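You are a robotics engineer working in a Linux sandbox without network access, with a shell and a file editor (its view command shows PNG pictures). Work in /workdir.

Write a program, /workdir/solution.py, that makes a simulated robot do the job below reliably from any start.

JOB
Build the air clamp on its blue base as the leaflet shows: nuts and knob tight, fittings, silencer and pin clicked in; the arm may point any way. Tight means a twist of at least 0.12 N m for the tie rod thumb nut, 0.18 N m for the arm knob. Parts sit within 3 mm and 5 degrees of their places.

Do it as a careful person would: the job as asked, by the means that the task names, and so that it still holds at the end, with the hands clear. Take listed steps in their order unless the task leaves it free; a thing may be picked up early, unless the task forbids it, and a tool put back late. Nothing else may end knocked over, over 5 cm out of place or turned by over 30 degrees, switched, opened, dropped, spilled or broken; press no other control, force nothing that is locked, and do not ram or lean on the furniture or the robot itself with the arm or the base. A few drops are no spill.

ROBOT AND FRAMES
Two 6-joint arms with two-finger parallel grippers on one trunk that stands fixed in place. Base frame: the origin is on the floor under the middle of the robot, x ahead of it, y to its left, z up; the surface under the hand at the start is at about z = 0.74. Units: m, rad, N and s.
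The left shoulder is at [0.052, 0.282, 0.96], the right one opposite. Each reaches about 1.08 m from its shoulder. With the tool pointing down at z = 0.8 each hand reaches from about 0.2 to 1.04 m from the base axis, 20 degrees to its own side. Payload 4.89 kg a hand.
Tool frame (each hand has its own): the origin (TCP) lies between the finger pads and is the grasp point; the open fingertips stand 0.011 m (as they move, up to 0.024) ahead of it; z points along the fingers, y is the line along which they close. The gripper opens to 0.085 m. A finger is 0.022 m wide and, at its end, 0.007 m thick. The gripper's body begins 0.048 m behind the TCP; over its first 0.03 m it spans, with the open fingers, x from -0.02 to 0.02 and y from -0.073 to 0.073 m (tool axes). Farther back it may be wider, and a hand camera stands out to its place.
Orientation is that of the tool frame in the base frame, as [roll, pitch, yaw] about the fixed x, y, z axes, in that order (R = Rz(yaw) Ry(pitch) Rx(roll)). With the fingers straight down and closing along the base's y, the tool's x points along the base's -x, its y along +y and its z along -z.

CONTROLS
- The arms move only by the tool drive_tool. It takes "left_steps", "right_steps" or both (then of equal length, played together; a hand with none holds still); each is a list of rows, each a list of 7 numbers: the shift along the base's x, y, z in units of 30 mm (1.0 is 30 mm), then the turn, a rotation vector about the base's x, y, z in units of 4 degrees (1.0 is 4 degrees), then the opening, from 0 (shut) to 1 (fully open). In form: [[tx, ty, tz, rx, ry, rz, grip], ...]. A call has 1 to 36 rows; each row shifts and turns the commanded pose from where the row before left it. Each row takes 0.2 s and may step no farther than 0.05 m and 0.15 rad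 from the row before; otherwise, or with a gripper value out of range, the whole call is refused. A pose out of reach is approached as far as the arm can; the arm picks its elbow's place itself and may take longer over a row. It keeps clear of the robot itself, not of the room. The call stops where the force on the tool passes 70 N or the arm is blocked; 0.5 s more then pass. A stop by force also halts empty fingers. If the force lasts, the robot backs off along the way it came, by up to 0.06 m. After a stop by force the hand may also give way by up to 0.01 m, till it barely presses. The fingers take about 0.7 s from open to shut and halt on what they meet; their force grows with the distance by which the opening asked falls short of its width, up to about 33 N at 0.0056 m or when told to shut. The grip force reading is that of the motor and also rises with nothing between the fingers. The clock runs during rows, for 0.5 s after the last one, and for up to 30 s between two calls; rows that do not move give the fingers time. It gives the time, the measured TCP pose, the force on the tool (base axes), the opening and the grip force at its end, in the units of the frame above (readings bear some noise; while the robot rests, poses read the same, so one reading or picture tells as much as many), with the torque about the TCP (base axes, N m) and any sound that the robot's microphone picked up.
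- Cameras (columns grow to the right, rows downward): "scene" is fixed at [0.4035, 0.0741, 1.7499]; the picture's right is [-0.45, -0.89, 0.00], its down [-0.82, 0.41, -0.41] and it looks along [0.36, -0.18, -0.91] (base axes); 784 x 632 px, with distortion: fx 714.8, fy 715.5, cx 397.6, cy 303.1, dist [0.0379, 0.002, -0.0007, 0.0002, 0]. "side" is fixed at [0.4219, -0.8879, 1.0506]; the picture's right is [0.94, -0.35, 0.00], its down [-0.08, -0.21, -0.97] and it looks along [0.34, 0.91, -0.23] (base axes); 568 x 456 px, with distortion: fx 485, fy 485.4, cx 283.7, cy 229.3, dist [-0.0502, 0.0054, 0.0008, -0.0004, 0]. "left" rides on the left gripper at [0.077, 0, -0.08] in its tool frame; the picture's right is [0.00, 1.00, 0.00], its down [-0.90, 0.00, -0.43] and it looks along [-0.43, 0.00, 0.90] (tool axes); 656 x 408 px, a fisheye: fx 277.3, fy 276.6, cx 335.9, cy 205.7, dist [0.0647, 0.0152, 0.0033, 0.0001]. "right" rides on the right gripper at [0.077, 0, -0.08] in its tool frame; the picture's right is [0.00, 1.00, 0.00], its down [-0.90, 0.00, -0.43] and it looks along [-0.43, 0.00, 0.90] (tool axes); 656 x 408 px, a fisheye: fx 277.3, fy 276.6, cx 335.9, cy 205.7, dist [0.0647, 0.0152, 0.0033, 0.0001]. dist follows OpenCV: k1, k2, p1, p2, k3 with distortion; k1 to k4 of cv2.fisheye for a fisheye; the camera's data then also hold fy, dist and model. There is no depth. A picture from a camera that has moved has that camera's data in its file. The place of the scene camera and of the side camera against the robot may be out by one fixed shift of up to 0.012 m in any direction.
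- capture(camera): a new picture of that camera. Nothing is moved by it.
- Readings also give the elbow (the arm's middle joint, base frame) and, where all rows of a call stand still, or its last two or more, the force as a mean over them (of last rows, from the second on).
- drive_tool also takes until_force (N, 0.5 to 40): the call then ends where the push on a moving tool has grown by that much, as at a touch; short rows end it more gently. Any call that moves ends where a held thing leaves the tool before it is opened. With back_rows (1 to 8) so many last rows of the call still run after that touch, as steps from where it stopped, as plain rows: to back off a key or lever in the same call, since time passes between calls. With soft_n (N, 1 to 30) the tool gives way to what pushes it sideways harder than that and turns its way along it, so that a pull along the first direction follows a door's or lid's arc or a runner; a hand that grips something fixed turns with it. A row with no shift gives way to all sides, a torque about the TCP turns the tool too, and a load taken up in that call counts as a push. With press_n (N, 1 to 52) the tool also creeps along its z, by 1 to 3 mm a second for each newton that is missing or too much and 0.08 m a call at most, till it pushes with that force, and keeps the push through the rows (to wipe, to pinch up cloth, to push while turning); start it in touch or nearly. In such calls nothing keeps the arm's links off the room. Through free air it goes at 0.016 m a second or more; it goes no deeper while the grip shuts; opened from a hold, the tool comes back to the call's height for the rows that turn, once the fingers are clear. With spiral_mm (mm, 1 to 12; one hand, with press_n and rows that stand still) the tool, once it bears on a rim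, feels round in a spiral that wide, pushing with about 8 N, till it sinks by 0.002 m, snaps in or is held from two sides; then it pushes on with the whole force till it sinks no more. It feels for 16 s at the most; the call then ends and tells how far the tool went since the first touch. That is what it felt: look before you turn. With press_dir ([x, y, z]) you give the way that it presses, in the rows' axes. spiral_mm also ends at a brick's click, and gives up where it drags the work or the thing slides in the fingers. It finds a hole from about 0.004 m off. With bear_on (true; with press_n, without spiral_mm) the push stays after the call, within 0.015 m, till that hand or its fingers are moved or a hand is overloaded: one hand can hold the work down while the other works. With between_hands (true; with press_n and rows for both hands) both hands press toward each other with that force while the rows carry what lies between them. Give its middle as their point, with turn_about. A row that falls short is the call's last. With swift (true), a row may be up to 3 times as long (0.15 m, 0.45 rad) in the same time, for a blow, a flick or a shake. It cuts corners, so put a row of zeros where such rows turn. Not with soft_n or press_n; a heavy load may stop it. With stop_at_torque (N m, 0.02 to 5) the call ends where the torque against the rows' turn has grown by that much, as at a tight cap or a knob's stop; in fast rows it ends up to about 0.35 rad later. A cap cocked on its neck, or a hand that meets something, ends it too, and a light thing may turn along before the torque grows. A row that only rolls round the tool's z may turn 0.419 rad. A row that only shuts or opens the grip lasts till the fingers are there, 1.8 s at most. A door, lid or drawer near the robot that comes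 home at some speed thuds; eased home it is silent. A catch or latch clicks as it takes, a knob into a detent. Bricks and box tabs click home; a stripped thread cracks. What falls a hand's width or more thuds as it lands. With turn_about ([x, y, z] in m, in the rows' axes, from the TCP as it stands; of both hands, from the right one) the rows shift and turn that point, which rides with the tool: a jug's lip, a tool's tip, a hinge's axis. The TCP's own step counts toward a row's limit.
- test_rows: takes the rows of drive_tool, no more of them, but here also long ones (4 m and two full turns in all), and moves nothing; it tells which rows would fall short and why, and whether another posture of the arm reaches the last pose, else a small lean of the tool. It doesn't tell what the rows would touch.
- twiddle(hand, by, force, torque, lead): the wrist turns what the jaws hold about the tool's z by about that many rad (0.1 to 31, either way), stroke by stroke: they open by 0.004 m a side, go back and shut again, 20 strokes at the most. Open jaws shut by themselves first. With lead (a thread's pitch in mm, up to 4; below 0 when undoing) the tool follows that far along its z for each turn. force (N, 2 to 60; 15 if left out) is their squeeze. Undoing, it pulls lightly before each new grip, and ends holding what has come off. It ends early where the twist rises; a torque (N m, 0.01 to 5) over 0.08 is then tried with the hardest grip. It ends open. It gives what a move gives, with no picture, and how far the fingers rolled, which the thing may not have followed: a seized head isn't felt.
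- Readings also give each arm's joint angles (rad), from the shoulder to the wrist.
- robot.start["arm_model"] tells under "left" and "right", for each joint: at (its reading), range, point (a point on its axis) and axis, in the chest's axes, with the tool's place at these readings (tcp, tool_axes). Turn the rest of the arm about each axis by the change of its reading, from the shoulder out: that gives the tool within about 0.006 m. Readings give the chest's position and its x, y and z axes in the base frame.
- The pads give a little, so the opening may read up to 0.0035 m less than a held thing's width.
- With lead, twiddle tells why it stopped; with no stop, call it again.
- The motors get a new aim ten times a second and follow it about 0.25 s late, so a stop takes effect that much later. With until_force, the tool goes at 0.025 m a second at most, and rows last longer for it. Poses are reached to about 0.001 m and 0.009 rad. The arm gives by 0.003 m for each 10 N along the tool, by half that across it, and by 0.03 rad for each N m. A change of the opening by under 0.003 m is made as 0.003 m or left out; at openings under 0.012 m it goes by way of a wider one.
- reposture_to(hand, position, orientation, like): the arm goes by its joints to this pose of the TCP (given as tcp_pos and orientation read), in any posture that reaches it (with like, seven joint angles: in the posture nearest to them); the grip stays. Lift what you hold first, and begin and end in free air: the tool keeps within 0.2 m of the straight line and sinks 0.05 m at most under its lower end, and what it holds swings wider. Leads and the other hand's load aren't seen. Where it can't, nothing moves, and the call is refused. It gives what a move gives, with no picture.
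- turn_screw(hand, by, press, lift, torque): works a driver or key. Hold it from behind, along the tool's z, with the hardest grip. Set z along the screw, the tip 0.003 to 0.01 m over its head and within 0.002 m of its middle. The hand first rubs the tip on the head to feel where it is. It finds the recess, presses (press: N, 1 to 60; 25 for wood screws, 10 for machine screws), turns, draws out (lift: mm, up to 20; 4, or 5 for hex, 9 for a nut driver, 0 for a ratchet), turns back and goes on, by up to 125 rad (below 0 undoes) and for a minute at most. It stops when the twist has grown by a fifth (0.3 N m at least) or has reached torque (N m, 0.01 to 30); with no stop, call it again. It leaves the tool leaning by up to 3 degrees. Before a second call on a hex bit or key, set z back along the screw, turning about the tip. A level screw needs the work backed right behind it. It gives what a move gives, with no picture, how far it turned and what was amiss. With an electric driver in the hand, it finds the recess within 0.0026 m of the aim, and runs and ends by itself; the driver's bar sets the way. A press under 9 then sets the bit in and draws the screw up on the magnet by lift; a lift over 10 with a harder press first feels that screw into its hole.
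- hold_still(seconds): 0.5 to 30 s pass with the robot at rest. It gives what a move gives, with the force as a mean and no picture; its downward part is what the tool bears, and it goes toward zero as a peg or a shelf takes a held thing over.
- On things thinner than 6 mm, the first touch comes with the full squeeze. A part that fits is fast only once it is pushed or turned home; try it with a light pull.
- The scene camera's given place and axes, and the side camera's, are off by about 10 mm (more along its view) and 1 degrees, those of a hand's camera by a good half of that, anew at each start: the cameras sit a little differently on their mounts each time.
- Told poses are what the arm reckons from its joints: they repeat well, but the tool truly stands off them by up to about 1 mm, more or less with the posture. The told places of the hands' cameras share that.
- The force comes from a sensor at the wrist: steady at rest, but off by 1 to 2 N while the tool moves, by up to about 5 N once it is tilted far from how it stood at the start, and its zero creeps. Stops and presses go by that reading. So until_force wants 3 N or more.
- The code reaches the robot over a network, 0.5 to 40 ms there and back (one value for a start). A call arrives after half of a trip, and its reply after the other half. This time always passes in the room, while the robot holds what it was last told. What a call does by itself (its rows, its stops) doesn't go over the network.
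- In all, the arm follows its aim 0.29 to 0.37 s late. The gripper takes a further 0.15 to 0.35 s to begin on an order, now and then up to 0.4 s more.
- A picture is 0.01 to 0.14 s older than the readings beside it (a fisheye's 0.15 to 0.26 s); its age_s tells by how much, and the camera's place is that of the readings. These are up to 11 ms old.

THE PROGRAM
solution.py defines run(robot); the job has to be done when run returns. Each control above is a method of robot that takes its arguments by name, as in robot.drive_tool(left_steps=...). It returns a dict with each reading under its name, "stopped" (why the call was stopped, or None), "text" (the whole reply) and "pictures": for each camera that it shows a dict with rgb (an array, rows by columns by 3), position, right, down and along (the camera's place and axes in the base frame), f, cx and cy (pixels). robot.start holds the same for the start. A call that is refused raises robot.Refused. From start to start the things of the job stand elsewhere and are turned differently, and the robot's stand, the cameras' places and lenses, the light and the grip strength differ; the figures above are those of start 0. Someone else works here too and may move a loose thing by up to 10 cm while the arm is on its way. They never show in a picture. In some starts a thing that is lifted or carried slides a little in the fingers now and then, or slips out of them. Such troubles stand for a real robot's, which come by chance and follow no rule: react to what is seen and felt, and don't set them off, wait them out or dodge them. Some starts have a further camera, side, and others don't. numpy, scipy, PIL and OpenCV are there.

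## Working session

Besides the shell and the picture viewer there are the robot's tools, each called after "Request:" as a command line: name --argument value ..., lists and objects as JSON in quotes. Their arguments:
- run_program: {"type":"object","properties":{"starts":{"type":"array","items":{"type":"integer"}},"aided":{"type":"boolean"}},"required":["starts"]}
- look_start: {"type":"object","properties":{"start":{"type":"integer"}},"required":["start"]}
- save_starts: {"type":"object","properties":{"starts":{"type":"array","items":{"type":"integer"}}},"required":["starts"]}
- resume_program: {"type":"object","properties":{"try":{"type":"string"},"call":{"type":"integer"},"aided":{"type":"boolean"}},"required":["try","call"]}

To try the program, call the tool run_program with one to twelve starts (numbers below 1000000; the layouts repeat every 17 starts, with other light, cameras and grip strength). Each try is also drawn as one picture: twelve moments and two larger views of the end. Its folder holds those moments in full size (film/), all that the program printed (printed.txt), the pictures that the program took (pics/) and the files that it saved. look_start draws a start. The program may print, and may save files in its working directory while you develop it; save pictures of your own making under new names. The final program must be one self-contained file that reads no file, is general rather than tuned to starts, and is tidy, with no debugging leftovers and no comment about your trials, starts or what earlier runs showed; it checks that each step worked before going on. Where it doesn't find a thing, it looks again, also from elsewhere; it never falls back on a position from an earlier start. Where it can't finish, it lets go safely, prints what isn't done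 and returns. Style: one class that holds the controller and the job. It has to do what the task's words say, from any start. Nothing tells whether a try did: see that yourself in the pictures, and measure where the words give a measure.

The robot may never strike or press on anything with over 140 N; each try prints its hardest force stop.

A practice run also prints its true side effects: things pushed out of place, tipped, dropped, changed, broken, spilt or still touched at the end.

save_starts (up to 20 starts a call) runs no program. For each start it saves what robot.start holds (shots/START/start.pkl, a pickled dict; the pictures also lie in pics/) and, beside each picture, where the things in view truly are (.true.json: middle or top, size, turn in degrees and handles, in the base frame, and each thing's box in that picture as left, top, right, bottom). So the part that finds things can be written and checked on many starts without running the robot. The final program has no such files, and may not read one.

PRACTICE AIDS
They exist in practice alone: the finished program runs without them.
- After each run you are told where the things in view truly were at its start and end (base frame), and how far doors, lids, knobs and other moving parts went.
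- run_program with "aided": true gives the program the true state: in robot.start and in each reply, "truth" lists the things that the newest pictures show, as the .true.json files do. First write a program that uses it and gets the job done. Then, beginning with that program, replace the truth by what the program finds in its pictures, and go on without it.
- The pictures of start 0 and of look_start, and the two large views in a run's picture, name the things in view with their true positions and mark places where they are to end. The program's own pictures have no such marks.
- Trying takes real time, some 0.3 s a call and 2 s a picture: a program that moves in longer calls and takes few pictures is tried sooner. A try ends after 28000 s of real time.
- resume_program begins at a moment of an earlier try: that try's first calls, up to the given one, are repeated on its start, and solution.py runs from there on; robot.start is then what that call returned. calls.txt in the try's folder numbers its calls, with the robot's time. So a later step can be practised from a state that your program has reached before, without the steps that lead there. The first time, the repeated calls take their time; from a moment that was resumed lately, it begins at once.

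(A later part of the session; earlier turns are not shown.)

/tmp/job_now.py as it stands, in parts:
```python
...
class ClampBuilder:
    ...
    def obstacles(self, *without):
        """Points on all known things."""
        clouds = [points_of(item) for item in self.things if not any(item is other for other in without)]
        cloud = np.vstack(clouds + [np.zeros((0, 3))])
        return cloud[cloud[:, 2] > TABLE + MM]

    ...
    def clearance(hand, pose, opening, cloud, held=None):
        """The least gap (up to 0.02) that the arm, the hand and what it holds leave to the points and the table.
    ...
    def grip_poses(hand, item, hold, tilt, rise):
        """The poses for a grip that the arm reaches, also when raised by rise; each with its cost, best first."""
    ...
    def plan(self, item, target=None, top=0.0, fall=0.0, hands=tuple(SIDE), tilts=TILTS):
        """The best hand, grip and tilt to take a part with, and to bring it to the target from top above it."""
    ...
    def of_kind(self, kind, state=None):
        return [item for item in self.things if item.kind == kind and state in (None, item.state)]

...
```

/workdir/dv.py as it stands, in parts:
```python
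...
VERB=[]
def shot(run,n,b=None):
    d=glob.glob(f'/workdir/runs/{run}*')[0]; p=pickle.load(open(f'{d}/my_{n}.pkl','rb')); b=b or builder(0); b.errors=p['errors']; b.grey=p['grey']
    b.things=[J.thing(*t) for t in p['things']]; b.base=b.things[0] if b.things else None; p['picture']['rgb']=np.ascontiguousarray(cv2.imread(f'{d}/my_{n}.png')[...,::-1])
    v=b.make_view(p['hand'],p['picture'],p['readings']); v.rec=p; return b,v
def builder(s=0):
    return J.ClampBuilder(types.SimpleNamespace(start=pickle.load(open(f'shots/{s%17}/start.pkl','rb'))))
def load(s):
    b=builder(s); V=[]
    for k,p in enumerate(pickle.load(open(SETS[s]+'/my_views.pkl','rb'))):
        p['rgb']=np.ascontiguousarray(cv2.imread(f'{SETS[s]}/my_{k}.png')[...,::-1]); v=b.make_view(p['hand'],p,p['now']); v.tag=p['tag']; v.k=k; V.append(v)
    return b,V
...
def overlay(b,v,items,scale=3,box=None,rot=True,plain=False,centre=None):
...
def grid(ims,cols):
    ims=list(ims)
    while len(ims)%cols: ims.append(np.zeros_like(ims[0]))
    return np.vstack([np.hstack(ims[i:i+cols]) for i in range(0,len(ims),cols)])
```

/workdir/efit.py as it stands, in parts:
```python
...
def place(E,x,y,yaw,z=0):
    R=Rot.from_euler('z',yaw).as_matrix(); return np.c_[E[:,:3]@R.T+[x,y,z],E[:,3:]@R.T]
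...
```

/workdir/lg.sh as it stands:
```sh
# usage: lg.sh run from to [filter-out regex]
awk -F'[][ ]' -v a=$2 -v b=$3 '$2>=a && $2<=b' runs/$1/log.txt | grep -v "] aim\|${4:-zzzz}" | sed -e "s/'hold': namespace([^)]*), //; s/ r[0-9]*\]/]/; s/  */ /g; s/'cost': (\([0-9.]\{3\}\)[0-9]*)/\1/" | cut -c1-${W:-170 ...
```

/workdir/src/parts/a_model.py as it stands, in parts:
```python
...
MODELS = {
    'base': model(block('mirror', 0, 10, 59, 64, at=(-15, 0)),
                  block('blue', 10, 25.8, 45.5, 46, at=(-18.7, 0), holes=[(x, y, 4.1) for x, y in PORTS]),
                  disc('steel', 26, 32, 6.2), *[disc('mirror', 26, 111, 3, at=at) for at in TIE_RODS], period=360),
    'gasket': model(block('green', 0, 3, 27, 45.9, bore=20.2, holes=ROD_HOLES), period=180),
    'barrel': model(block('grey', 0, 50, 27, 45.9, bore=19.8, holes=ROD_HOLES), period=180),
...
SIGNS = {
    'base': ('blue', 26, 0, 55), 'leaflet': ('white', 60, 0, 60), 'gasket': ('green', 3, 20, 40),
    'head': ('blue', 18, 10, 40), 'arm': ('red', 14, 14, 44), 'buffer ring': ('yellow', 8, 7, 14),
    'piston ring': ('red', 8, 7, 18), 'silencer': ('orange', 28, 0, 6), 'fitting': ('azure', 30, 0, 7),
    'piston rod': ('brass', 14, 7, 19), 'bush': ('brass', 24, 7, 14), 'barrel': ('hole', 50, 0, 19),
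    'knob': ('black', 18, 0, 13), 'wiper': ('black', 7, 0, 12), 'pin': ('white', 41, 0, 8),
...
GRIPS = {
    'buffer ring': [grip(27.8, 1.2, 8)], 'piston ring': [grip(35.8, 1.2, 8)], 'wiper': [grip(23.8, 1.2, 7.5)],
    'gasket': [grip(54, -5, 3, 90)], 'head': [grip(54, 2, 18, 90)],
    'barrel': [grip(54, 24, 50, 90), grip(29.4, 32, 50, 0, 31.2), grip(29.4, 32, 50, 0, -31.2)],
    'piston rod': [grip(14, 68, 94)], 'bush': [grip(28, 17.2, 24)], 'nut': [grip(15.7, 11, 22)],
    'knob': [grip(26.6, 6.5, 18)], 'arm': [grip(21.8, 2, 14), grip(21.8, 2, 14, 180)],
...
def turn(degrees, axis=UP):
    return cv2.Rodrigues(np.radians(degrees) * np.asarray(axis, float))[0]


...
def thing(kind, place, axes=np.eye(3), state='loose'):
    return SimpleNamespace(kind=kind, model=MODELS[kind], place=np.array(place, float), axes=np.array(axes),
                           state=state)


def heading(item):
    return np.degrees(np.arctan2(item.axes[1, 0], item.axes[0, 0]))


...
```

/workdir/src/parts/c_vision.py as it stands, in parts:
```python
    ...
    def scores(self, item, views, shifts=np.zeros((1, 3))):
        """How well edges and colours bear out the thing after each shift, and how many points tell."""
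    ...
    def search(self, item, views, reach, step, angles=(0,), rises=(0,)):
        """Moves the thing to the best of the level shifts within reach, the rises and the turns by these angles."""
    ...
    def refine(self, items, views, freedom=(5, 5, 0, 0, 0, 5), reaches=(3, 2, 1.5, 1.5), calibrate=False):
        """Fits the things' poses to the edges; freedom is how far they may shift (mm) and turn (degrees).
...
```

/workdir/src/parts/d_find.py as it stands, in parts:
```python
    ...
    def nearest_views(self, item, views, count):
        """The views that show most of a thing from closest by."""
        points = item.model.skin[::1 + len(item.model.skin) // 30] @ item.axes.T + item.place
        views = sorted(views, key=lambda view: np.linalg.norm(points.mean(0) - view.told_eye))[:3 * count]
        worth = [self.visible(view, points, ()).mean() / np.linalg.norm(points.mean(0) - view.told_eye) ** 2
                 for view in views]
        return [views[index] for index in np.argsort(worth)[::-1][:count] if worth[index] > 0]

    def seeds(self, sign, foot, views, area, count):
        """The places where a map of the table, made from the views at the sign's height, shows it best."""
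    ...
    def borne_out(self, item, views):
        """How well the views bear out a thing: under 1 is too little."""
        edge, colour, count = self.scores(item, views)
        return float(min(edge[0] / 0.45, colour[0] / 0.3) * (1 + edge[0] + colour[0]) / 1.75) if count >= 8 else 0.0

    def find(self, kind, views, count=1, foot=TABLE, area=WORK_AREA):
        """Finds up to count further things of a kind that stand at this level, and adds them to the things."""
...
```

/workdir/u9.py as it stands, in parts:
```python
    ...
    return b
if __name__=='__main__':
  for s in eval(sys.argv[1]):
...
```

Request:
run_program --starts '[9,11,12,13,15,16]' --aided true

```text
start 9: the program ran to its end; ended at 553 s after 267 calls; force stops 0; side effects: none; picture: runs/035_start9/film.png
truly, at the start (base frame, m): cylinder gasket middle [0.814, 0.348, 0.755], turned -89.0 degrees; cylinder gasket middle [0.894, 0.344, 0.755], turned -84.0 degrees; buffer ring middle [0.782, 0.272, 0.744], turned -90.0 degrees; buffer ring middle [0.75, 0.453, 0.744], turned 58.0 degrees; cylinder barrel middle [0.696, 0.166, 0.765], turned -82.0 degrees; piston rod middle [0.644, 0.058, 0.8], turned -75.0 degrees; piston ring middle [0.702, 0.292, 0.744], turned 142.0 degrees; cylinder head middle [0.913, 0.191, 0.749], turned 134.0 degrees; rod bush middle [0.868, -0.264, 0.752], turned 121.0 degrees; rod wiper middle [0.797, -0.309, 0.744], turned 99.0 degrees; clamp arm middle [0.661, -0.089, 0.747], turned -63.0 degrees; tie rod thumb nut middle [0.824, 0.213, 0.751], turned -168.0 degrees; tie rod thumb nut middle [1.054, -0.184, 0.751], turned -3.0 degrees; tie rod thumb nut middle [0.824, -0.159, 0.751], turned 105.0 degrees; tie rod thumb nut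 middle [1.05, -0.227, 0.751], turned 68.0 degrees; arm knob middle [0.701, 0.011, 0.749], turned 166.0 degrees
truly, at the end (base frame, m): cylinder gasket middle [0.814, 0.348, 0.755], turned -89.0 degrees; cylinder gasket middle [0.894, 0.344, 0.755], turned -84.0 degrees; buffer ring middle [0.782, 0.272, 0.744], turned -90.0 degrees; buffer ring middle [0.75, 0.453, 0.744], turned 58.0 degrees; cylinder barrel middle [0.696, 0.166, 0.765], turned -82.0 degrees; piston rod middle [0.644, 0.058, 0.8], turned -63.0 degrees; piston ring middle [0.702, 0.292, 0.744], turned 142.0 degrees; cylinder head middle [0.913, 0.191, 0.749], turned 134.0 degrees; rod bush middle [0.868, -0.26, 0.752], turned 124.0 degrees; rod wiper middle [0.828, -0.323, 0.744], turned 81.0 degrees; clamp arm middle [0.661, -0.089, 0.747], turned -63.0 degrees; tie rod thumb nut middle [0.823, 0.214, 0.751], turned -105.0 degrees; tie rod thumb nut middle [1.054, -0.184, 0.751], turned -3.0 degrees; tie rod thumb nut middle [0.825, -0.159, 0.751], turned 106.0 degrees; tie rod thumb nut middle [1.05, -0.227, 0.751], turned 68.0 degrees; arm knob middle [0.683, 0.087, 0.749], turned 160.0 degrees
0 230 TROUBLE the fingers met something over the arm

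start 11: the program ran to its end; ended at 599 s after 308 calls; force stops 0; side effects: none; picture: runs/035_start11/film.png
truly, at the start (base frame, m): cylinder gasket middle [0.815, 0.245, 0.755], turned -90.0 degrees; cylinder gasket middle [0.904, 0.242, 0.755], turned -91.0 degrees; buffer ring middle [0.89, 0.065, 0.744], turned -128.0 degrees; buffer ring middle [0.767, 0.336, 0.744], turned 175.0 degrees; cylinder barrel middle [0.771, 0.115, 0.765], turned -1.0 degrees; piston rod middle [0.984, 0.097, 0.8], turned -35.0 degrees; piston ring middle [0.689, -0.01, 0.744], turned 52.0 degrees; cylinder head middle [0.665, -0.101, 0.749], turned 145.0 degrees; rod bush middle [0.952, -0.234, 0.752], turned 26.0 degrees; rod wiper middle [0.741, 0.058, 0.744], turned 2.0 degrees; clamp arm middle [0.725, 0.219, 0.747], turned 105.0 degrees; tie rod thumb nut middle [0.898, -0.322, 0.751], turned -20.0 degrees; tie rod thumb nut middle [0.627, -0.379, 0.751], turned 51.0 degrees; tie rod thumb nut middle [0.803, -0.479, 0.751], turned -46.0 degrees; tie rod thumb nut middle [0.677, -0.297, 0.751], turned 42.0 degrees; arm knob middle [0.848, -0.207, 0.749], turned 88.0 degrees
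truly, at the end (base frame, m): cylinder gasket middle [0.815, 0.245, 0.755], turned -90.0 degrees; cylinder gasket middle [0.904, 0.242, 0.755], turned -91.0 degrees; buffer ring middle [0.89, 0.065, 0.744], turned -128.0 degrees; buffer ring middle [0.767, 0.336, 0.744], turned 175.0 degrees; cylinder barrel middle [0.771, 0.115, 0.765], turned -1.0 degrees; piston rod middle [0.973, 0.099, 0.8], turned -29.0 degrees; piston ring middle [0.689, -0.01, 0.744], turned 52.0 degrees; cylinder head middle [0.665, -0.101, 0.749], turned 145.0 degrees; rod bush middle [0.953, -0.234, 0.752], turned 46.0 degrees; rod wiper middle [0.741, 0.058, 0.744], turned 2.0 degrees; clamp arm middle [0.72, 0.218, 0.747], turned 86.0 degrees; tie rod thumb nut middle [0.899, -0.321, 0.751], turned -46.0 degrees; tie rod thumb nut middle [0.627, -0.38, 0.751], turned 53.0 degrees; tie rod thumb nut middle [0.803, -0.479, 0.751], turned -46.0 degrees; tie rod thumb nut middle [0.677, -0.297, 0.751], turned 42.0 degrees; arm knob middle [0.831, -0.199, 0.754], turned 63.0 degrees

start 12: the program ran to its end; ended at 542 s after 267 calls; force stops 0; side effects: none; picture: runs/035_start12/film.png
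truly, at the start (base frame, m): cylinder gasket middle [0.819, 0.196, 0.755], turned -92.0 degrees; cylinder gasket middle [0.906, 0.196, 0.755], turned -90.0 degrees; buffer ring middle [0.856, -0.262, 0.744], turned -110.0 degrees; buffer ring middle [0.655, -0.129, 0.744], turned -124.0 degrees; cylinder barrel middle [0.948, 0.061, 0.765], turned 14.0 degrees; piston rod middle [0.664, 0.05, 0.8], turned -68.0 degrees; piston ring middle [0.778, 0.329, 0.744], turned -19.0 degrees; cylinder head middle [0.824, 0.051, 0.749], turned 72.0 degrees; rod bush middle [0.63, -0.183, 0.752], turned 81.0 degrees; rod wiper middle [0.818, -0.402, 0.744], turned -121.0 degrees; clamp arm middle [0.708, -0.212, 0.747], turned -23.0 degrees; tie rod thumb nut middle [0.73, -0.095, 0.751], turned -100.0 degrees; tie rod thumb nut middle [0.727, 0.076, 0.751], turned -3.0 degrees; tie rod thumb nut middle [0.89, -0.381, 0.751], turned -68.0 degrees; tie rod thumb nut middle [0.952, -0.148, 0.751], turned -102.0 degrees; arm knob middle [0.643, -0.338, 0.749], turned 156.0 degrees
truly, at the end (base frame, m): cylinder gasket middle [0.819, 0.196, 0.755], turned -92.0 degrees; cylinder gasket middle [0.906, 0.196, 0.755], turned -90.0 degrees; buffer ring middle [0.856, -0.262, 0.744], turned -110.0 degrees; buffer ring middle [0.655, -0.129, 0.744], turned -124.0 degrees; cylinder barrel middle [0.948, 0.061, 0.765], turned 14.0 degrees; piston rod middle [0.665, 0.05, 0.8], turned -81.0 degrees; piston ring middle [0.778, 0.329, 0.744], turned -19.0 degrees; cylinder head middle [0.824, 0.051, 0.749], turned 72.0 degrees; rod bush middle [0.631, -0.184, 0.752], turned 63.0 degrees; rod wiper middle [0.818, -0.402, 0.744], turned -121.0 degrees; clamp arm middle [0.707, -0.211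, 0.747], turned -34.0 degrees; tie rod thumb nut middle [0.729, -0.097, 0.751], turned -85.0 degrees; tie rod thumb nut middle [0.725, 0.077, 0.751], turned -4.0 degrees; tie rod thumb nut middle [0.89, -0.381, 0.751], turned -68.0 degrees; tie rod thumb nut middle [0.952, -0.148, 0.751], turned -102.0 degrees; arm knob middle [0.641, -0.339, 0.749], turned 153.0 degrees
0 196 TROUBLE the fingers met something over the fitting

start 13: the program ran to its end; ended at 536 s after 263 calls; force stops 0; side effects: none; picture: runs/035_start13/film.png
truly, at the start (base frame, m): cylinder gasket middle [0.825, 0.345, 0.755], turned -89.0 degrees; cylinder gasket middle [0.903, 0.344, 0.755], turned -98.0 degrees; buffer ring middle [0.971, 0.082, 0.744], turned -105.0 degrees; buffer ring middle [0.808, 0.47, 0.744], turned -161.0 degrees; cylinder barrel middle [0.897, 0.193, 0.765], turned 167.0 degrees; piston rod middle [0.801, -0.143, 0.8], turned -130.0 degrees; piston ring middle [0.758, 0.223, 0.744], turned 112.0 degrees; cylinder head middle [0.656, 0.317, 0.749], turned 46.0 degrees; rod bush middle [0.659, -0.278, 0.752], turned -54.0 degrees; rod wiper middle [0.851, -0.277, 0.744], turned -27.0 degrees; clamp arm middle [0.651, 0.0, 0.747], turned -10.0 degrees; tie rod thumb nut middle [0.95, 0.131, 0.751], turned -173.0 degrees; tie rod thumb nut middle [0.67, -0.19, 0.751], turned -2.0 degrees; tie rod thumb nut middle [0.909, -0.066, 0.751], turned 161.0 degrees; tie rod thumb nut middle [0.898, -0.183, 0.751], turned 115.0 degrees; arm knob middle [0.864, -0.119, 0.749], turned -63.0 degrees
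truly, at the end (base frame, m): cylinder gasket middle [0.825, 0.345, 0.755], turned -89.0 degrees; cylinder gasket middle [0.903, 0.344, 0.755], turned -98.0 degrees; buffer ring middle [0.971, 0.082, 0.744], turned -105.0 degrees; buffer ring middle [0.808, 0.47, 0.744], turned -161.0 degrees; cylinder barrel middle [0.897, 0.193, 0.765], turned 167.0 degrees; piston rod middle [0.801, -0.143, 0.8], turned -132.0 degrees; piston ring middle [0.758, 0.223, 0.744], turned 112.0 degrees; cylinder head middle [0.656, 0.317, 0.749], turned 46.0 degrees; rod bush middle [0.659, -0.279, 0.752], turned -43.0 degrees; rod wiper middle [0.851, -0.277, 0.744], turned -27.0 degrees; clamp arm middle [0.651, 0.001, 0.747], turned -9.0 degrees; tie rod thumb nut middle [0.95, 0.131, 0.751], turned -173.0 degrees; tie rod thumb nut middle [0.669, -0.188, 0.751], turned 26.0 degrees; tie rod thumb nut middle [0.909, -0.066, 0.751], turned 161.0 degrees; tie rod thumb nut middle [0.897, -0.183, 0.751], turned 146.0 degrees; arm knob middle [0.863, -0.119, 0.749], turned -48.0 degrees
0 192 TROUBLE the fingers met something over the fitting

start 15: the program ran to its end; ended at 558 s after 270 calls; force stops 0; side effects: ac pad on the floor; picture: runs/035_start15/film.png
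truly, at the start (base frame, m): cylinder gasket middle [0.81, 0.35, 0.755], turned -88.0 degrees; cylinder gasket middle [0.9, 0.347, 0.755], turned -95.0 degrees; buffer ring middle [0.935, 0.277, 0.744], turned -116.0 degrees; buffer ring middle [0.71, 0.355, 0.744], turned 111.0 degrees; cylinder barrel middle [0.855, 0.193, 0.765], turned 170.0 degrees; piston rod middle [0.97, 0.214, 0.8], turned 14.0 degrees; piston ring middle [0.737, 0.285, 0.744], turned -86.0 degrees; cylinder head middle [0.683, 0.134, 0.749], turned 90.0 degrees; rod bush middle [0.802, -0.11, 0.752], turned -155.0 degrees; rod wiper middle [0.879, -0.176, 0.744], turned -29.0 degrees; clamp arm middle [0.638, -0.194, 0.747], turned -105.0 degrees; tie rod thumb nut middle [0.823, -0.157, 0.751], turned 162.0 degrees; tie rod thumb nut middle [0.966, -0.158, 0.751], turned 27.0 degrees; tie rod thumb nut middle [0.949, -0.002, 0.751], turned 165.0 degrees; tie rod thumb nut middle [0.871, -0.324, 0.751], turned 31.0 degrees; arm knob middle [0.984, -0.05, 0.749], turned -82.0 degrees
truly, at the end (base frame, m): cylinder gasket middle [0.81, 0.35, 0.755], turned -88.0 degrees; cylinder gasket middle [0.9, 0.347, 0.755], turned -95.0 degrees; buffer ring middle [0.935, 0.277, 0.744], turned -116.0 degrees; buffer ring middle [0.71, 0.355, 0.744], turned 111.0 degrees; cylinder barrel middle [0.855, 0.193, 0.765], turned 170.0 degrees; piston rod middle [0.967, 0.214, 0.8], turned 28.0 degrees; piston ring middle [0.737, 0.285, 0.744], turned -86.0 degrees; cylinder head middle [0.683, 0.134, 0.749], turned 90.0 degrees; rod bush middle [0.802, -0.111, 0.752], turned -139.0 degrees; rod wiper middle [0.866, -0.107, 0.744], turned 69.0 degrees; clamp arm middle [0.638, -0.194, 0.747],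 turned -105.0 degrees; tie rod thumb nut middle [0.869, -0.184, 0.747], turned -13.0 degrees; tie rod thumb nut middle [0.966, -0.158, 0.751], turned 27.0 degrees; tie rod thumb nut middle [0.949, -0.002, 0.751], turned 165.0 degrees; tie rod thumb nut middle [0.871, -0.324, 0.751], turned -14.0 degrees; arm knob middle [0.904, -0.083, 0.749], turned -83.0 degrees
0 191 TROUBLE the fingers missed the knob
0 216 TROUBLE the fingers met something over the fitting

start 16: the program ran to its end; ended at 529 s after 274 calls; force stops 0; side effects: none; picture: runs/035_start16/film.png
truly, at the start (base frame, m): cylinder gasket middle [0.815, 0.201, 0.755], turned -89.0 degrees; cylinder gasket middle [0.903, 0.195, 0.755], turned -90.0 degrees; buffer ring middle [0.625, 0.073, 0.744], turned -47.0 degrees; buffer ring middle [0.773, 0.11, 0.744], turned -84.0 degrees; cylinder barrel middle [0.727, 0.007, 0.765], turned 91.0 degrees; piston rod middle [0.639, -0.03, 0.8], turned 77.0 degrees; piston ring middle [0.755, 0.281, 0.744], turned -92.0 degrees; cylinder head middle [0.866, 0.057, 0.749], turned -120.0 degrees; rod bush middle [0.986, -0.048, 0.752], turned -53.0 degrees; rod wiper middle [0.72, -0.236, 0.744], turned 101.0 degrees; clamp arm middle [0.66, -0.298, 0.747], turned -67.0 degrees; tie rod thumb nut middle [0.808, -0.28, 0.751], turned 47.0 degrees; tie rod thumb nut middle [0.863, -0.308, 0.751], turned 141.0 degrees; tie rod thumb nut middle [0.719, -0.545, 0.751], turned 62.0 degrees; tie rod thumb nut middle [0.882, -0.468, 0.751], turned 102.0 degrees; arm knob middle [0.738, -0.173, 0.749], turned 52.0 degrees
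truly, at the end (base frame, m): cylinder gasket middle [0.815, 0.201, 0.755], turned -89.0 degrees; cylinder gasket middle [0.903, 0.195, 0.755], turned -90.0 degrees; buffer ring middle [0.625, 0.073, 0.744], turned -47.0 degrees; buffer ring middle [0.773, 0.11, 0.744], turned -84.0 degrees; cylinder barrel middle [0.727, 0.007, 0.765], turned 91.0 degrees; piston rod middle [0.638, -0.03, 0.8], turned 80.0 degrees; piston ring middle [0.755, 0.281, 0.744], turned -92.0 degrees; cylinder head middle [0.866, 0.057, 0.749], turned -120.0 degrees; rod bush middle [1.017, 0.008, 0.752], turned 13.0 degrees; rod wiper middle [0.72, -0.236, 0.744], turned 101.0 degrees; clamp arm middle [0.659, -0.298, 0.747], turned -65.0 degrees; tie rod thumb nut middle [0.808, -0.28, 0.751], turned 47.0 degrees; tie rod thumb nut middle [0.863, -0.308, 0.751], turned 168.0 degrees; tie rod thumb nut middle [0.724, -0.562, 0.747], turned 27.0 degrees; tie rod thumb nut middle [0.882, -0.468, 0.751], turned 102.0 degrees; arm knob middle [0.738, -0.173, 0.749], turned 63.0 degrees
```

```bash
cd /workdir; for s in 9 11 12 13 15 16; do echo == $s; grep "DROP\|LOST\|TROUBLE\|stock" runs/035_start$s/log.txt | sed -e 's/ r[0-9]*\]/]/; s/  */ /g' | cut -c1-210 | grep -v "DROP\|stock {}" ; grep -m1 DROP runs/035_start$s/log.txt; done
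```

```text
== 9
[80 187s] LOST fitting [ 0.725 -0.21 0.885] []
[97 218s] LOST silencer [ 0.725 -0.29 0.886] []
[114 247s] LOST pin [ 0.835 -0.096 0.865] []
[132 284s] LOST nut [0.824 0.214 0.864] [([0.823, 0.214, 0.751], -105.0, 0), ([1.054, -0.184, 0.751], -3.0, 0), ([0.824, -0.159, 0.751], 105.0, 0), ([1.05, -0.227, 0.751], 68.0, 0)]
[150 319s] LOST bush [ 0.869 -0.264 0.865] [([0.868, -0.26, 0.752], 124.0, 0)]
[167 349s] LOST knob [0.702 0.011 0.865] [([0.683, 0.087, 0.749], 160.0, 0)]
[185 388s] LOST piston rod [0.645 0.058 0.864] [([0.644, 0.058, 0.8], -63.0, 0)]
[203 425s] LOST fitting [ 0.724 -0.25 0.886] []
[220 455s] LOST nut [ 0.825 -0.158 0.865] [([0.823, 0.214, 0.751], -105.0, 0), ([1.054, -0.184, 0.751], -3.0, 0), ([0.825, -0.159, 0.751], 106.0, 0), ([1.05, -0.227, 0.751], 68.0, 0)]
[230 478s] TROUBLE the fingers met something over the arm
[79 187s r220] DROP fitting False [ 0.725 -0.21   0.885]
== 11
[68 129s] stock {'buffer ring': 1} {'left': ([[-0.001, 0.007, -0.001], [ 0. , -0.003, 0.001], [ 0. , -0. , 0. ]]), 'right': ([[-0.006, -0.002, 0.008], [-0.001, 0. , 0.004], [-0. , 0. , 0. ]])}
[112 243s] LOST fitting [ 0.723 -0.31 0.885] []
[129 272s] LOST silencer [ 0.724 -0.389 0.887] []
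[146 300s] LOST pin [ 0.764 -0.229 0.866] []
[163 330s] LOST nut [ 0.899 -0.321 0.865] [([0.899, -0.321, 0.751], -46.0, 0), ([0.627, -0.379, 0.751], 51.0, 0), ([0.803, -0.479, 0.751], -46.0, 0), ([0.677, -0.297, 0.751], 42.0, 0)]
[180 357s] LOST bush [ 0.952 -0.233 0.865] [([0.953, -0.234, 0.752], 46.0, 0)]
[197 386s] LOST knob [ 0.848 -0.207 0.864] [([0.831, -0.199, 0.754], 63.0, 90)]
[215 422s] LOST piston rod [0.975 0.099 0.864] [([0.973, 0.099, 0.8], -29.0, 0)]
[233 457s] LOST fitting [ 0.724 -0.351 0.886] []
[250 487s] LOST nut [ 0.627 -0.379 0.865] [([0.899, -0.321, 0.751], -46.0, 0), ([0.627, -0.38, 0.751], 53.0, 0), ([0.803, -0.479, 0.751], -46.0, 0), ([0.677, -0.297, 0.751], 42.0, 0)]
[268 519s] LOST arm [0.729 0.218 0.865] [([0.72, 0.218, 0.747], 86.0, 0)]
[111 243s r263] DROP fitting False [ 0.723 -0.31   0.885]
== 12
[80 182s] LOST fitting [ 0.724 -0.36 0.886] []
[97 211s] LOST silencer [ 0.724 -0.439 0.886] []
[114 239s] LOST pin [ 0.667 -0.265 0.864] []
[131 270s] LOST nut [0.726 0.077 0.866] [([0.73, -0.095, 0.751], -100.0, 0), ([0.725, 0.077, 0.751], -4.0, 0), ([0.89, -0.381, 0.751], -68.0, 0), ([0.952, -0.148, 0.751], -102.0, 0)]
[149 309s] LOST bush [ 0.631 -0.183 0.864] [([0.631, -0.184, 0.752], 63.0, 0)]
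[167 348s] LOST knob [ 0.642 -0.34 0.865] [([0.641, -0.339, 0.749], 153.0, 0)]
[184 376s] LOST piston rod [0.665 0.05 0.866] [([0.665, 0.05, 0.8], -81.0, 0)]
[196 410s] TROUBLE the fingers met something over the fitting
[209 430s] LOST nut [ 0.729 -0.096 0.865] [([0.729, -0.097, 0.751], -85.0, 0), ([0.725, 0.077, 0.751], -4.0, 0), ([0.89, -0.381, 0.751], -68.0, 0), ([0.952, -0.148, 0.751], -102.0, 0)]
[226 460s] LOST arm [ 0.708 -0.211 0.865] [([0.707, -0.211, 0.747], -34.0, 0)]
[79 182s r248] DROP fitting False [ 0.724 -0.36   0.886]
== 13
[80 189s] LOST fitting [ 0.724 -0.251 0.886] []
[97 219s] LOST silencer [ 0.725 -0.29 0.886] []
[114 249s] LOST pin [ 0.948 -0.247 0.864] []
[131 280s] LOST nut [ 0.669 -0.188 0.864] [([0.95, 0.131, 0.751], -173.0, 0), ([0.669, -0.188, 0.751], 26.0, 0), ([0.909, -0.066, 0.751], 161.0, 0), ([0.898, -0.183, 0.751], 115.0, 0)]
[148 311s] LOST bush [ 0.659 -0.278 0.865] [([0.659, -0.279, 0.752], -43.0, 0)]
[165 343s] LOST knob [ 0.863 -0.119 0.865] [([0.863, -0.119, 0.749], -48.0, 0)]
[182 373s] LOST piston rod [ 0.802 -0.143 0.865] [([0.801, -0.143, 0.8], -132.0, 0)]
[192 394s] TROUBLE the fingers met something over the fitting
[205 414s] LOST nut [ 0.898 -0.183 0.864] [([0.95, 0.131, 0.751], -173.0, 0), ([0.669, -0.188, 0.751], 26.0, 0), ([0.909, -0.066, 0.751], 161.0, 0), ([0.897, -0.183, 0.751], 146.0, 0)]
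[222 444s] LOST arm [ 0.651 -0. 0.865] [([0.651, 0.001, 0.747], -9.0, 0)]
[79 189s r251] DROP fitting False [ 0.724 -0.251  0.886]
== 15
[68 133s] stock {'arm': 1, 'pin': 1} {'left': ([[-0.003, 0.004, 0.001], [ 0.001, 0. , 0.002], [-0. , 0. , 0.001]]), 'right': ([[-0. , 0.001, -0.001], [-0.004, 0.004, -0.008], [ 0. , -0. , -0. ]])}
[101 226s] stock {'arm': 1} {'left': ([[-0.003, 0.005, 0.001], [ 0.002, -0. , 0.003], [-0. , 0. , 0.001]]), 'right': ([[ 0. , 0.002, -0.001], [-0.002, 0.003, -0.008], [ 0. , -0. , -0. ]])}
[112 253s] LOST fitting [ 0.724 -0.209 0.886] []
[129 283s] LOST silencer [ 0.725 -0.29 0.886] []
[146 316s] LOST pin [ 0.737 -0.326 0.865] []
[163 348s] LOST nut [ 0.872 -0.324 0.864] [([0.823, -0.157, 0.751], 162.0, 0), ([0.966, -0.158, 0.751], 27.0, 0), ([0.949, -0.002, 0.751], 165.0, 0), ([0.871, -0.324, 0.751], -14.0, 0)]
[180 377s] LOST bush [ 0.803 -0.109 0.865] [([0.802, -0.111, 0.752], -139.0, 0)]
[191 399s] TROUBLE the fingers missed the knob
[205 428s] LOST piston rod [0.967 0.214 0.865] [([0.967, 0.214, 0.8], 28.0, 0)]
[216 454s] TROUBLE the fingers met something over the fitting
[229 474s] LOST nut [ 0.823 -0.156 0.865] [([0.869, -0.184, 0.747], -13.0, 90), ([0.966, -0.158, 0.751], 27.0, 0), ([0.949, -0.002, 0.751], 165.0, 0), ([0.871, -0.324, 0.751], -14.0, 0)]
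[111 253s r305] DROP fitting False [ 0.724 -0.209  0.886]
== 16
[80 180s] LOST fitting [ 0.723 -0.36 0.886] []
[97 209s] LOST silencer [ 0.724 -0.438 0.887] []
[114 237s] LOST pin [ 0.835 -0.381 0.866] []
[131 267s] LOST nut [ 0.718 -0.544 0.865] [([0.808, -0.28, 0.751], 47.0, 0), ([0.863, -0.308, 0.751], 141.0, 0), ([0.724, -0.562, 0.747], 27.0, 90), ([0.882, -0.468, 0.751], 102.0, 0)]
[148 298s] LOST bush [ 0.983 -0.048 0.864] [([1.017, 0.008, 0.752], 13.0, 180)]
[165 329s] LOST knob [ 0.738 -0.173 0.865] [([0.738, -0.173, 0.749], 63.0, 0)]
[182 356s] LOST piston rod [ 0.638 -0.029 0.865] [([0.638, -0.03, 0.8], 80.0, 0)]
[199 387s] LOST fitting [ 0.723 -0.4 0.886] []
[216 416s] LOST nut [ 0.863 -0.307 0.865] [([0.808, -0.28, 0.751], 47.0, 0), ([0.863, -0.308, 0.751], 168.0, 0), ([0.724, -0.562, 0.747], 27.0, 90), ([0.882, -0.468, 0.751], 102.0, 0)]
[233 447s] LOST arm [ 0.659 -0.298 0.866] [([0.659, -0.298, 0.747], -65.0, 0)]
[79 180s r238] DROP fitting False [ 0.723 -0.36   0.886]
```

```bash
cd /workdir; python - <<'EOF'
import cv2,numpy as np,re
ims=[]
for s in (9,11,12,13,15,16):
    L=open(f'runs/035_start{s}/log.txt').read()
    a,b=map(int,re.search(r'SWEEP (\d+) (\d+)',L).groups())
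    G=re.findall(r'GLANCES (.*?) (\d+) (\d+) ',L)
    import os
    for kind in ('silencer','pin'):
        g=[x for x in G if x[0]==kind][0]
        n=[k for k in range(int(g[1])+1,int(g[2])+1) if os.path.exists(f'runs/035_start{s}/my_{k}.png')][0]
        im=cv2.imread(f'runs/035_start{s}/my_{n}.png')[::-1,::-1][60:,100:560]
        im=np.clip(im*(130/np.median(im)),0,255).astype(np.uint8)
        cv2.putText(im,f'{s} {kind} {n}',(5,15),0,0.5,(0,0,255),1); ims.append(im)
cv2.imwrite('v/a.png',np.vstack([np.hstack(ims[i:i+4]) for i in range(0,12,4)]))
EOF
```

```text
(no output)
```

View /workdir/v/a.png

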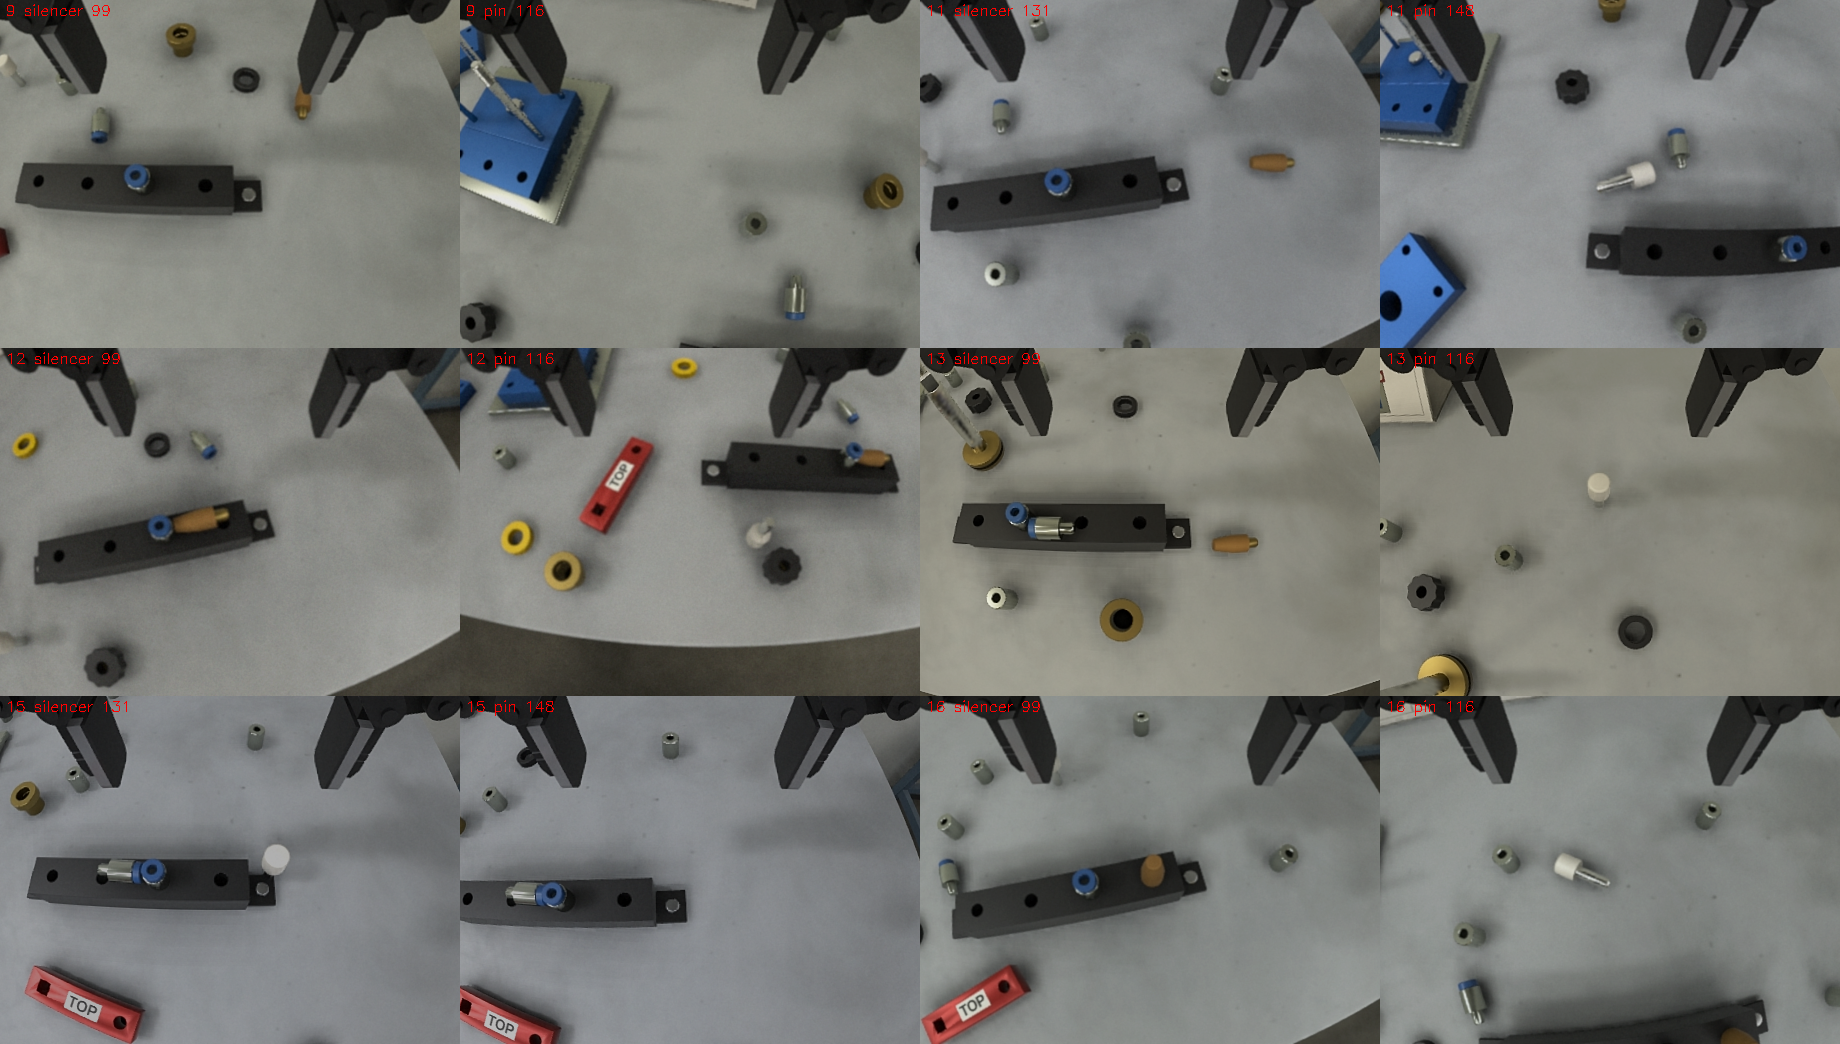

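```bash
cd /workdir; grep "find \|leaflet\|base" runs/035_start15/log.txt | cut -c1-130 | head -22;  grep "find buf" runs/035_start11/log.txt | cut -c1-130; cat > x1.py <<'EOF'
from dv import *
import os
def views(run,a,b,last=None):
    d=glob.glob(f'/workdir/runs/{run}*')[0]; N=[n for n in range(a,b+1) if os.path.exists(f'{d}/my_{n}.pkl')]
    bb=builder(0); V=[]
    for n in N:
        bb,v=shot(run,n,bb); v.n=n; V.append(v)
    if last: shot(run,last,bb)
    return bb,V
if __name__=='__main__':
    VERB.append(1)
    b,V=views('035_start15',0,68,103 if os.path.exists('runs/035_start15/my_103.pkl') else 104)
    print(len(V),[t.kind for t in b.things])
    print(b.seeds(J.SIGNS['arm'],J.TABLE,V,J.WORK_AREA,7))
    b.find('arm',V)
    it=J.thing('arm',[.638,-.194,.74],J.turn(-105)); near=b.nearest_views(it,V,5)
    for k in (0,180):
        it=J.thing('arm',[.638,-.194,.74],J.turn(-105+k)); b.refine([it],near); print(b.borne_out(it,near),b.scores(it,near),it.place)
    cv2.imwrite('v/a.png',grid([overlay(b,v,[it],2,(400,300)) for v in near],3))
EOF
python x1.py
```

```text
[68 133s r136] base [864.24  40.08 740.  ] -0.01 2.79
[68 133s r140] leaflet [1.5950471339260095, 1.7906833670325273] [ 1.054 -0.037  0.74 ]
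[68 133s r149] find gasket [2.94, 2.91, 0.3, 0.29, 0.22, 0.2, 0.2, 0.19, 0.17]
[68 133s r152] find silencer [1.98, 0.26, 0.15, 0.07]
[68 133s r156] find fitting [2.03, 1.97, 0.37, 0.18, 0.18, 0.13, 0.13, 0.07, 0.02]
[68 133s r160] find head [2.13, 0.03]
[68 133s r171] find arm [0.49, 0.4, 0.21, 0.17]
[68 133s r175] find buffer ring [2.81, 2.52, 0.34, 0.32]
[68 133s r179] find piston ring [2.84, 0.76, 0.54, 0.5, 0.3]
[68 133s r183] find piston rod [1.98, 0.31, 0.03]
[68 133s r186] find bush [2.23, 0.38]
[68 133s r196] find barrel [2.48, 0.21, 0.19, 0.19, 0.06, 0.06, 0.01]
[68 133s r201] find knob [2.8, 0.93, 0.93, 0.85, 0.62, 0.2, 0.08]
[68 133s r204] find wiper [2.68, 1.0, 0.99, 0.44, 0.27, 0.22, -0.06]
[68 133s r209] find pin [1.32, 0.2, 0.07, 0.03, 0.01, 0.0, -0.02]
[68 133s r218] find nut [2.6, 2.46, 2.42, 2.15, 0.94, 0.53, 0.42, 0.41, 0.33, 0.32, 0.17, 0.14, 0.09, 0.07, 0.06, 0.01]
[101 226s r286] find arm [0.39, 0.37, 0.09, 0.08]
[101 226s r287] find pin [1.01, 0.27, 0.26, 0.2, 0.15, 0.09, 0.09]
[68 129s r161] find buffer ring [2.95, 0.49, 0.19]
[101 220s r247] find buffer ring [2.34]
32 ['base', 'leaflet', 'gasket', 'gasket', 'gasket rack', 'silencer', 'fitting', 'fitting', 'fitting rack', 'head', 'buffer ring', 'buffer ring', 'piston ring', 'piston rod', 'bush', 'barrel', 'knob', 'wiper', 'nut', 'nut', 'nut', 'nut', 'pin']
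[array([ 0.66 , -0.212,  0.74 ]), array([0.762, 0.28 , 0.74 ]), array([ 0.614, -0.2  ,  0.74 ]), array([0.71 , 0.276, 0.74 ])]
find arm [0.52, 0.44, 0.17, 0.07]
2.5160588458426743 (array([0.857]), array([0.549]), 527) [ 0.639 -0.194  0.74 ]
2.115277195666855 (array([0.731]), array([0.548]), 525) [ 0.639 -0.194  0.74 ]
```

View /workdir/v/a.png

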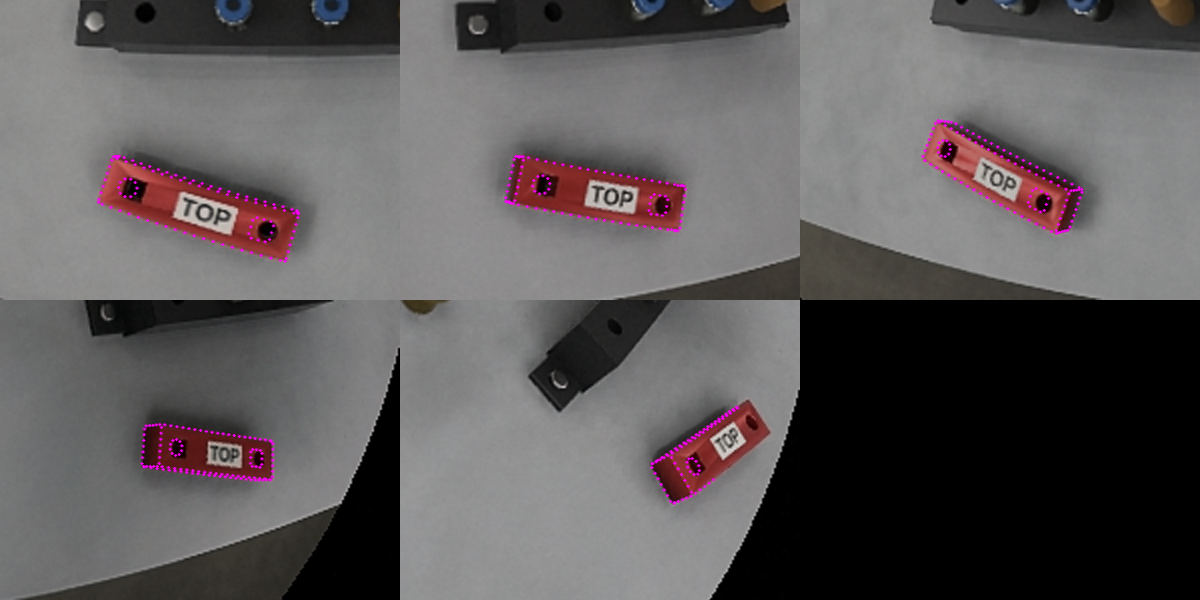

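```bash
cd /workdir; for f in runs/032_start[1-8] runs/035_start*; do echo $(basename $f) $(grep "] find " $f/log.txt | head -14 | python -c "
import sys,re
N={'gasket':2,'fitting':2,'buffer ring':2,'nut':4}
for l in sys.stdin:
    m=re.search(r'find (.*?) (\[.*\])',l); k=m.group(1); v=eval(m.group(2))+[0]*5; n=N.get(k,1); print(f'{k[:4]}:{v[n-1]:.1f}/{v[n]:.1f}',end=' ')
"); done; grep -c . runs/035_start15/log.txt
```

```text
032_start1 gask:2.9/0.2 sile:1.9/0.1 fitt:1.7/0.4 head:2.9/0.0 arm:2.3/0.3 buff:2.8/0.4 pist:2.8/0.1 pist:1.9/0.4 bush:2.6/0.0 barr:2.3/0.3 knob:2.6/1.2 wipe:2.7/0.9 pin:1.9/0.3 nut:2.3/0.8
032_start2 gask:2.9/0.3 sile:1.8/0.3 fitt:1.6/0.3 head:2.7/0.0 arm:2.0/0.2 buff:2.7/0.4 pist:2.8/-0.1 pist:1.9/0.2 bush:2.1/0.2 barr:2.1/0.2 knob:2.4/1.2 wipe:2.6/0.8 pin:1.8/0.3 nut:2.2/0.7
032_start3 gask:2.9/0.3 sile:1.6/0.2 fitt:1.6/0.5 head:2.8/0.0 arm:2.4/0.2 buff:2.9/0.4 pist:2.8/-0.1 pist:1.8/0.4 bush:2.3/0.0 barr:2.5/0.2 knob:2.4/0.8 wipe:2.2/1.0 pin:1.9/0.2 nut:1.8/0.7
032_start4 gask:2.8/0.2 sile:1.6/0.2 fitt:1.8/0.3 head:2.9/0.0 arm:2.3/0.2 buff:2.7/0.3 pist:2.7/-0.1 pist:2.0/0.3 bush:2.2/0.3 barr:2.3/0.2 knob:2.6/0.9 wipe:2.6/0.8 pin:1.7/0.2 nut:2.0/1.2
032_start5 gask:2.9/0.3 sile:1.8/0.2 fitt:1.5/0.4 head:2.9/0.0 arm:2.1/0.2 buff:2.7/0.4 pist:2.8/0.0 pist:1.9/0.2 bush:2.0/0.0 barr:2.3/0.2 knob:2.4/0.9 wipe:2.5/0.8 pin:2.2/0.2 nut:1.9/0.4
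032_start6 gask:2.9/0.2 sile:1.8/0.1 fitt:1.6/0.2 head:2.9/0.0 arm:0.5/0.5 buff:2.8/0.4 pist:2.8/0.7 pist:2.0/0.3 bush:2.3/0.4 barr:2.6/0.3 knob:2.4/0.9 wipe:2.6/0.9 pin:1.5/0.2 nut:2.0/0.4
032_start7 gask:2.7/0.4 sile:2.0/0.2 fitt:1.8/0.3 head:2.8/0.0 arm:0.5/0.5 buff:2.4/0.7 pist:2.7/0.6 pist:1.9/0.3 bush:2.2/0.4 barr:2.1/0.3 knob:2.6/1.1 wipe:2.4/0.8 pin:1.7/0.1 nut:2.2/0.9
032_start8 gask:2.9/0.2 sile:2.1/0.2 fitt:1.7/0.4 head:2.8/0.0 arm:0.5/0.3 buff:2.8/0.4 pist:2.8/0.8 pist:1.9/0.4 bush:2.3/0.4 barr:2.5/0.4 knob:2.6/1.2 wipe:2.8/0.9 pin:2.2/0.2 nut:1.4/1.1
035_start11 gask:2.8/0.5 sile:1.8/0.2 fitt:1.8/0.3 head:2.7/0.0 arm:1.8/0.1 buff:0.5/0.2 pist:2.8/0.2 pist:1.7/0.4 bush:2.3/0.9 barr:2.5/0.3 knob:2.6/1.3 wipe:2.4/0.9 pin:2.3/0.3 nut:2.1/1.0
035_start12 gask:2.8/0.2 sile:1.7/0.2 fitt:1.6/0.3 head:2.8/0.0 arm:2.1/0.2 buff:2.8/0.4 pist:2.7/0.2 pist:1.9/0.3 bush:2.2/0.6 barr:2.3/0.3 knob:2.6/1.2 wipe:2.5/1.1 pin:1.9/0.7 nut:1.9/0.6
035_start13 gask:2.9/0.2 sile:2.2/0.2 fitt:1.8/0.3 head:2.6/0.0 arm:2.6/0.2 buff:2.8/0.4 pist:2.8/0.1 pist:1.8/0.3 bush:2.5/-0.1 barr:2.3/0.2 knob:2.7/1.1 wipe:2.5/1.1 pin:1.9/0.4 nut:1.4/0.8
035_start15 gask:2.9/0.3 sile:2.0/0.3 fitt:2.0/0.4 head:2.1/0.0 arm:0.5/0.4 buff:2.5/0.3 pist:2.8/0.8 pist:2.0/0.3 bush:2.2/0.4 barr:2.5/0.2 knob:2.8/0.9 wipe:2.7/1.0 pin:1.3/0.2 nut:2.1/0.9
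035_start16 gask:2.9/0.3 sile:1.8/0.2 fitt:1.8/0.3 head:2.9/0.0 arm:2.2/0.4 buff:2.5/0.5 pist:2.7/-0.1 pist:1.9/0.4 bush:2.4/0.0 barr:2.6/0.3 knob:2.4/1.0 wipe:2.7/0.9 pin:2.0/0.7 nut:2.2/0.3
035_start9 gask:2.9/0.2 sile:1.8/0.2 fitt:1.8/0.4 head:3.1/0.0 arm:2.1/0.2 buff:2.8/0.4 pist:2.6/-0.1 pist:2.1/0.5 bush:2.2/0.0 barr:2.5/0.3 knob:2.5/1.1 wipe:2.5/1.2 pin:1.8/0.3 nut:1.9/0.8
82
```

```bash
cd /workdir; W=220 ./lg.sh 032_start7 154 175; grep "^\[15[6-9] " runs/032_start7/log.txt | grep aim | cut -c1-120; cat > x2.py <<'EOF'
from dv import *
def state(run,k):
    d=glob.glob(f'/workdir/runs/{run}*')[0]; b=builder(0); st=pickle.load(open(f'{d}/state{k}.pkl','rb')); vars(b).update(st)
    for t in b.things+b.lost: t.model=J.MODELS[t.kind]
    return b
if __name__=='__main__':
    b=state('032_start8',14); arm=b.of_kind('arm')[0]; print(arm.place,J.heading(arm))
    for t in b.things:
        if t is not arm and np.linalg.norm(t.place[:2]-arm.place[:2])<.2: print(t.kind,t.place*1000,J.heading(t))
    for hand in J.SIDE:
      for hold in J.GRIPS['arm']:
        for tilt in (0,20,-20):
            for c,p in b.grip_poses(hand,arm,hold,tilt,.015): print(hand,hold.yaw,tilt,p,b.clearance(hand,p,hold.width+.013,b.obstacles())*1000)
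    print(b.plan(arm))
EOF
python x2.py; W=200 ./lg.sh 032_start8 345 360
```

```text
[154 349s] find gasket [2.83, 0.26, 0.23, 0.1, 0.09, 0.05]
[154 349s] found again gasket [0.846 0.134 0.754] [0.859 0.152 0.74 ]
[154 349s] plan gasket [0.859 0.152 0.74 ] {1.1, 'hand': 'left', 'take': ([ 0.857, 0.153, 0.761, -29.435, 5. ]), 'put': ([ 0.864, 0.041, 0.782, -90.081, 5. ]), 'short': (0.010252566791442527)}
[156 355s] confirm gasket 2.74 [0.093 0.134 0. ] 60.41
[159 361s] CALL drive_tool stopped in row 2 (left hand): the held thing left the tool; the commanded pose is now the measured one None
[159 361s] gripped gasket 0.00 54.00
[159 361s] TROUBLE the fingers missed the gasket
[157 357s r436] aim 5 [-0.201 -0.009  0.428] [-0.128 -0.042  0.158]
[158 359s r436] aim 5 [-0.301 -0.309  0.428] [-0.128 -0.042  0.158]
[159 361s r438] aim 0 [-0.241 -0.247  3.142] [ 0.339 -0.086 -0.124]
[345 1290s] twiddle 27.31 1.50 None
[346 1339s] CALL twiddle the twist at the wrist rose to the torque asked for None
[346 1339s] twiddle 36.02 2.00 the twist at the wrist rose to the torque asked for
[348 1341s] truth-est (([-6.283, 1.435, 0. ]), -178.0, 0)
[348 1341s] seated nut -4.00 0.27
[350 1346s] truth-est (([-6.283, 1.435, 0. ]), -178.0, 0)
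[350 1346s] seated nut -4.00 0.35
[352 1350s] truth-est (([-6.283, 1.435, 0. ]), -178.0, 0)
[352 1350s] seated nut -4.00 1.06
[352 1350s] === STEP 14 arm MB 337
[357 1367s] square 9.30
[359 1370s] TROUBLE no arm can be takenTraceback (most recent call last):
  File "/workdir/x2.py", line 7, in <module>
    b=state('032_start8',14); arm=b.of_kind('arm')[0]; print(arm.place,J.heading(arm))
                                  ~~~~~~~~~~~~~~~~^^^
IndexError: list index out of range
```

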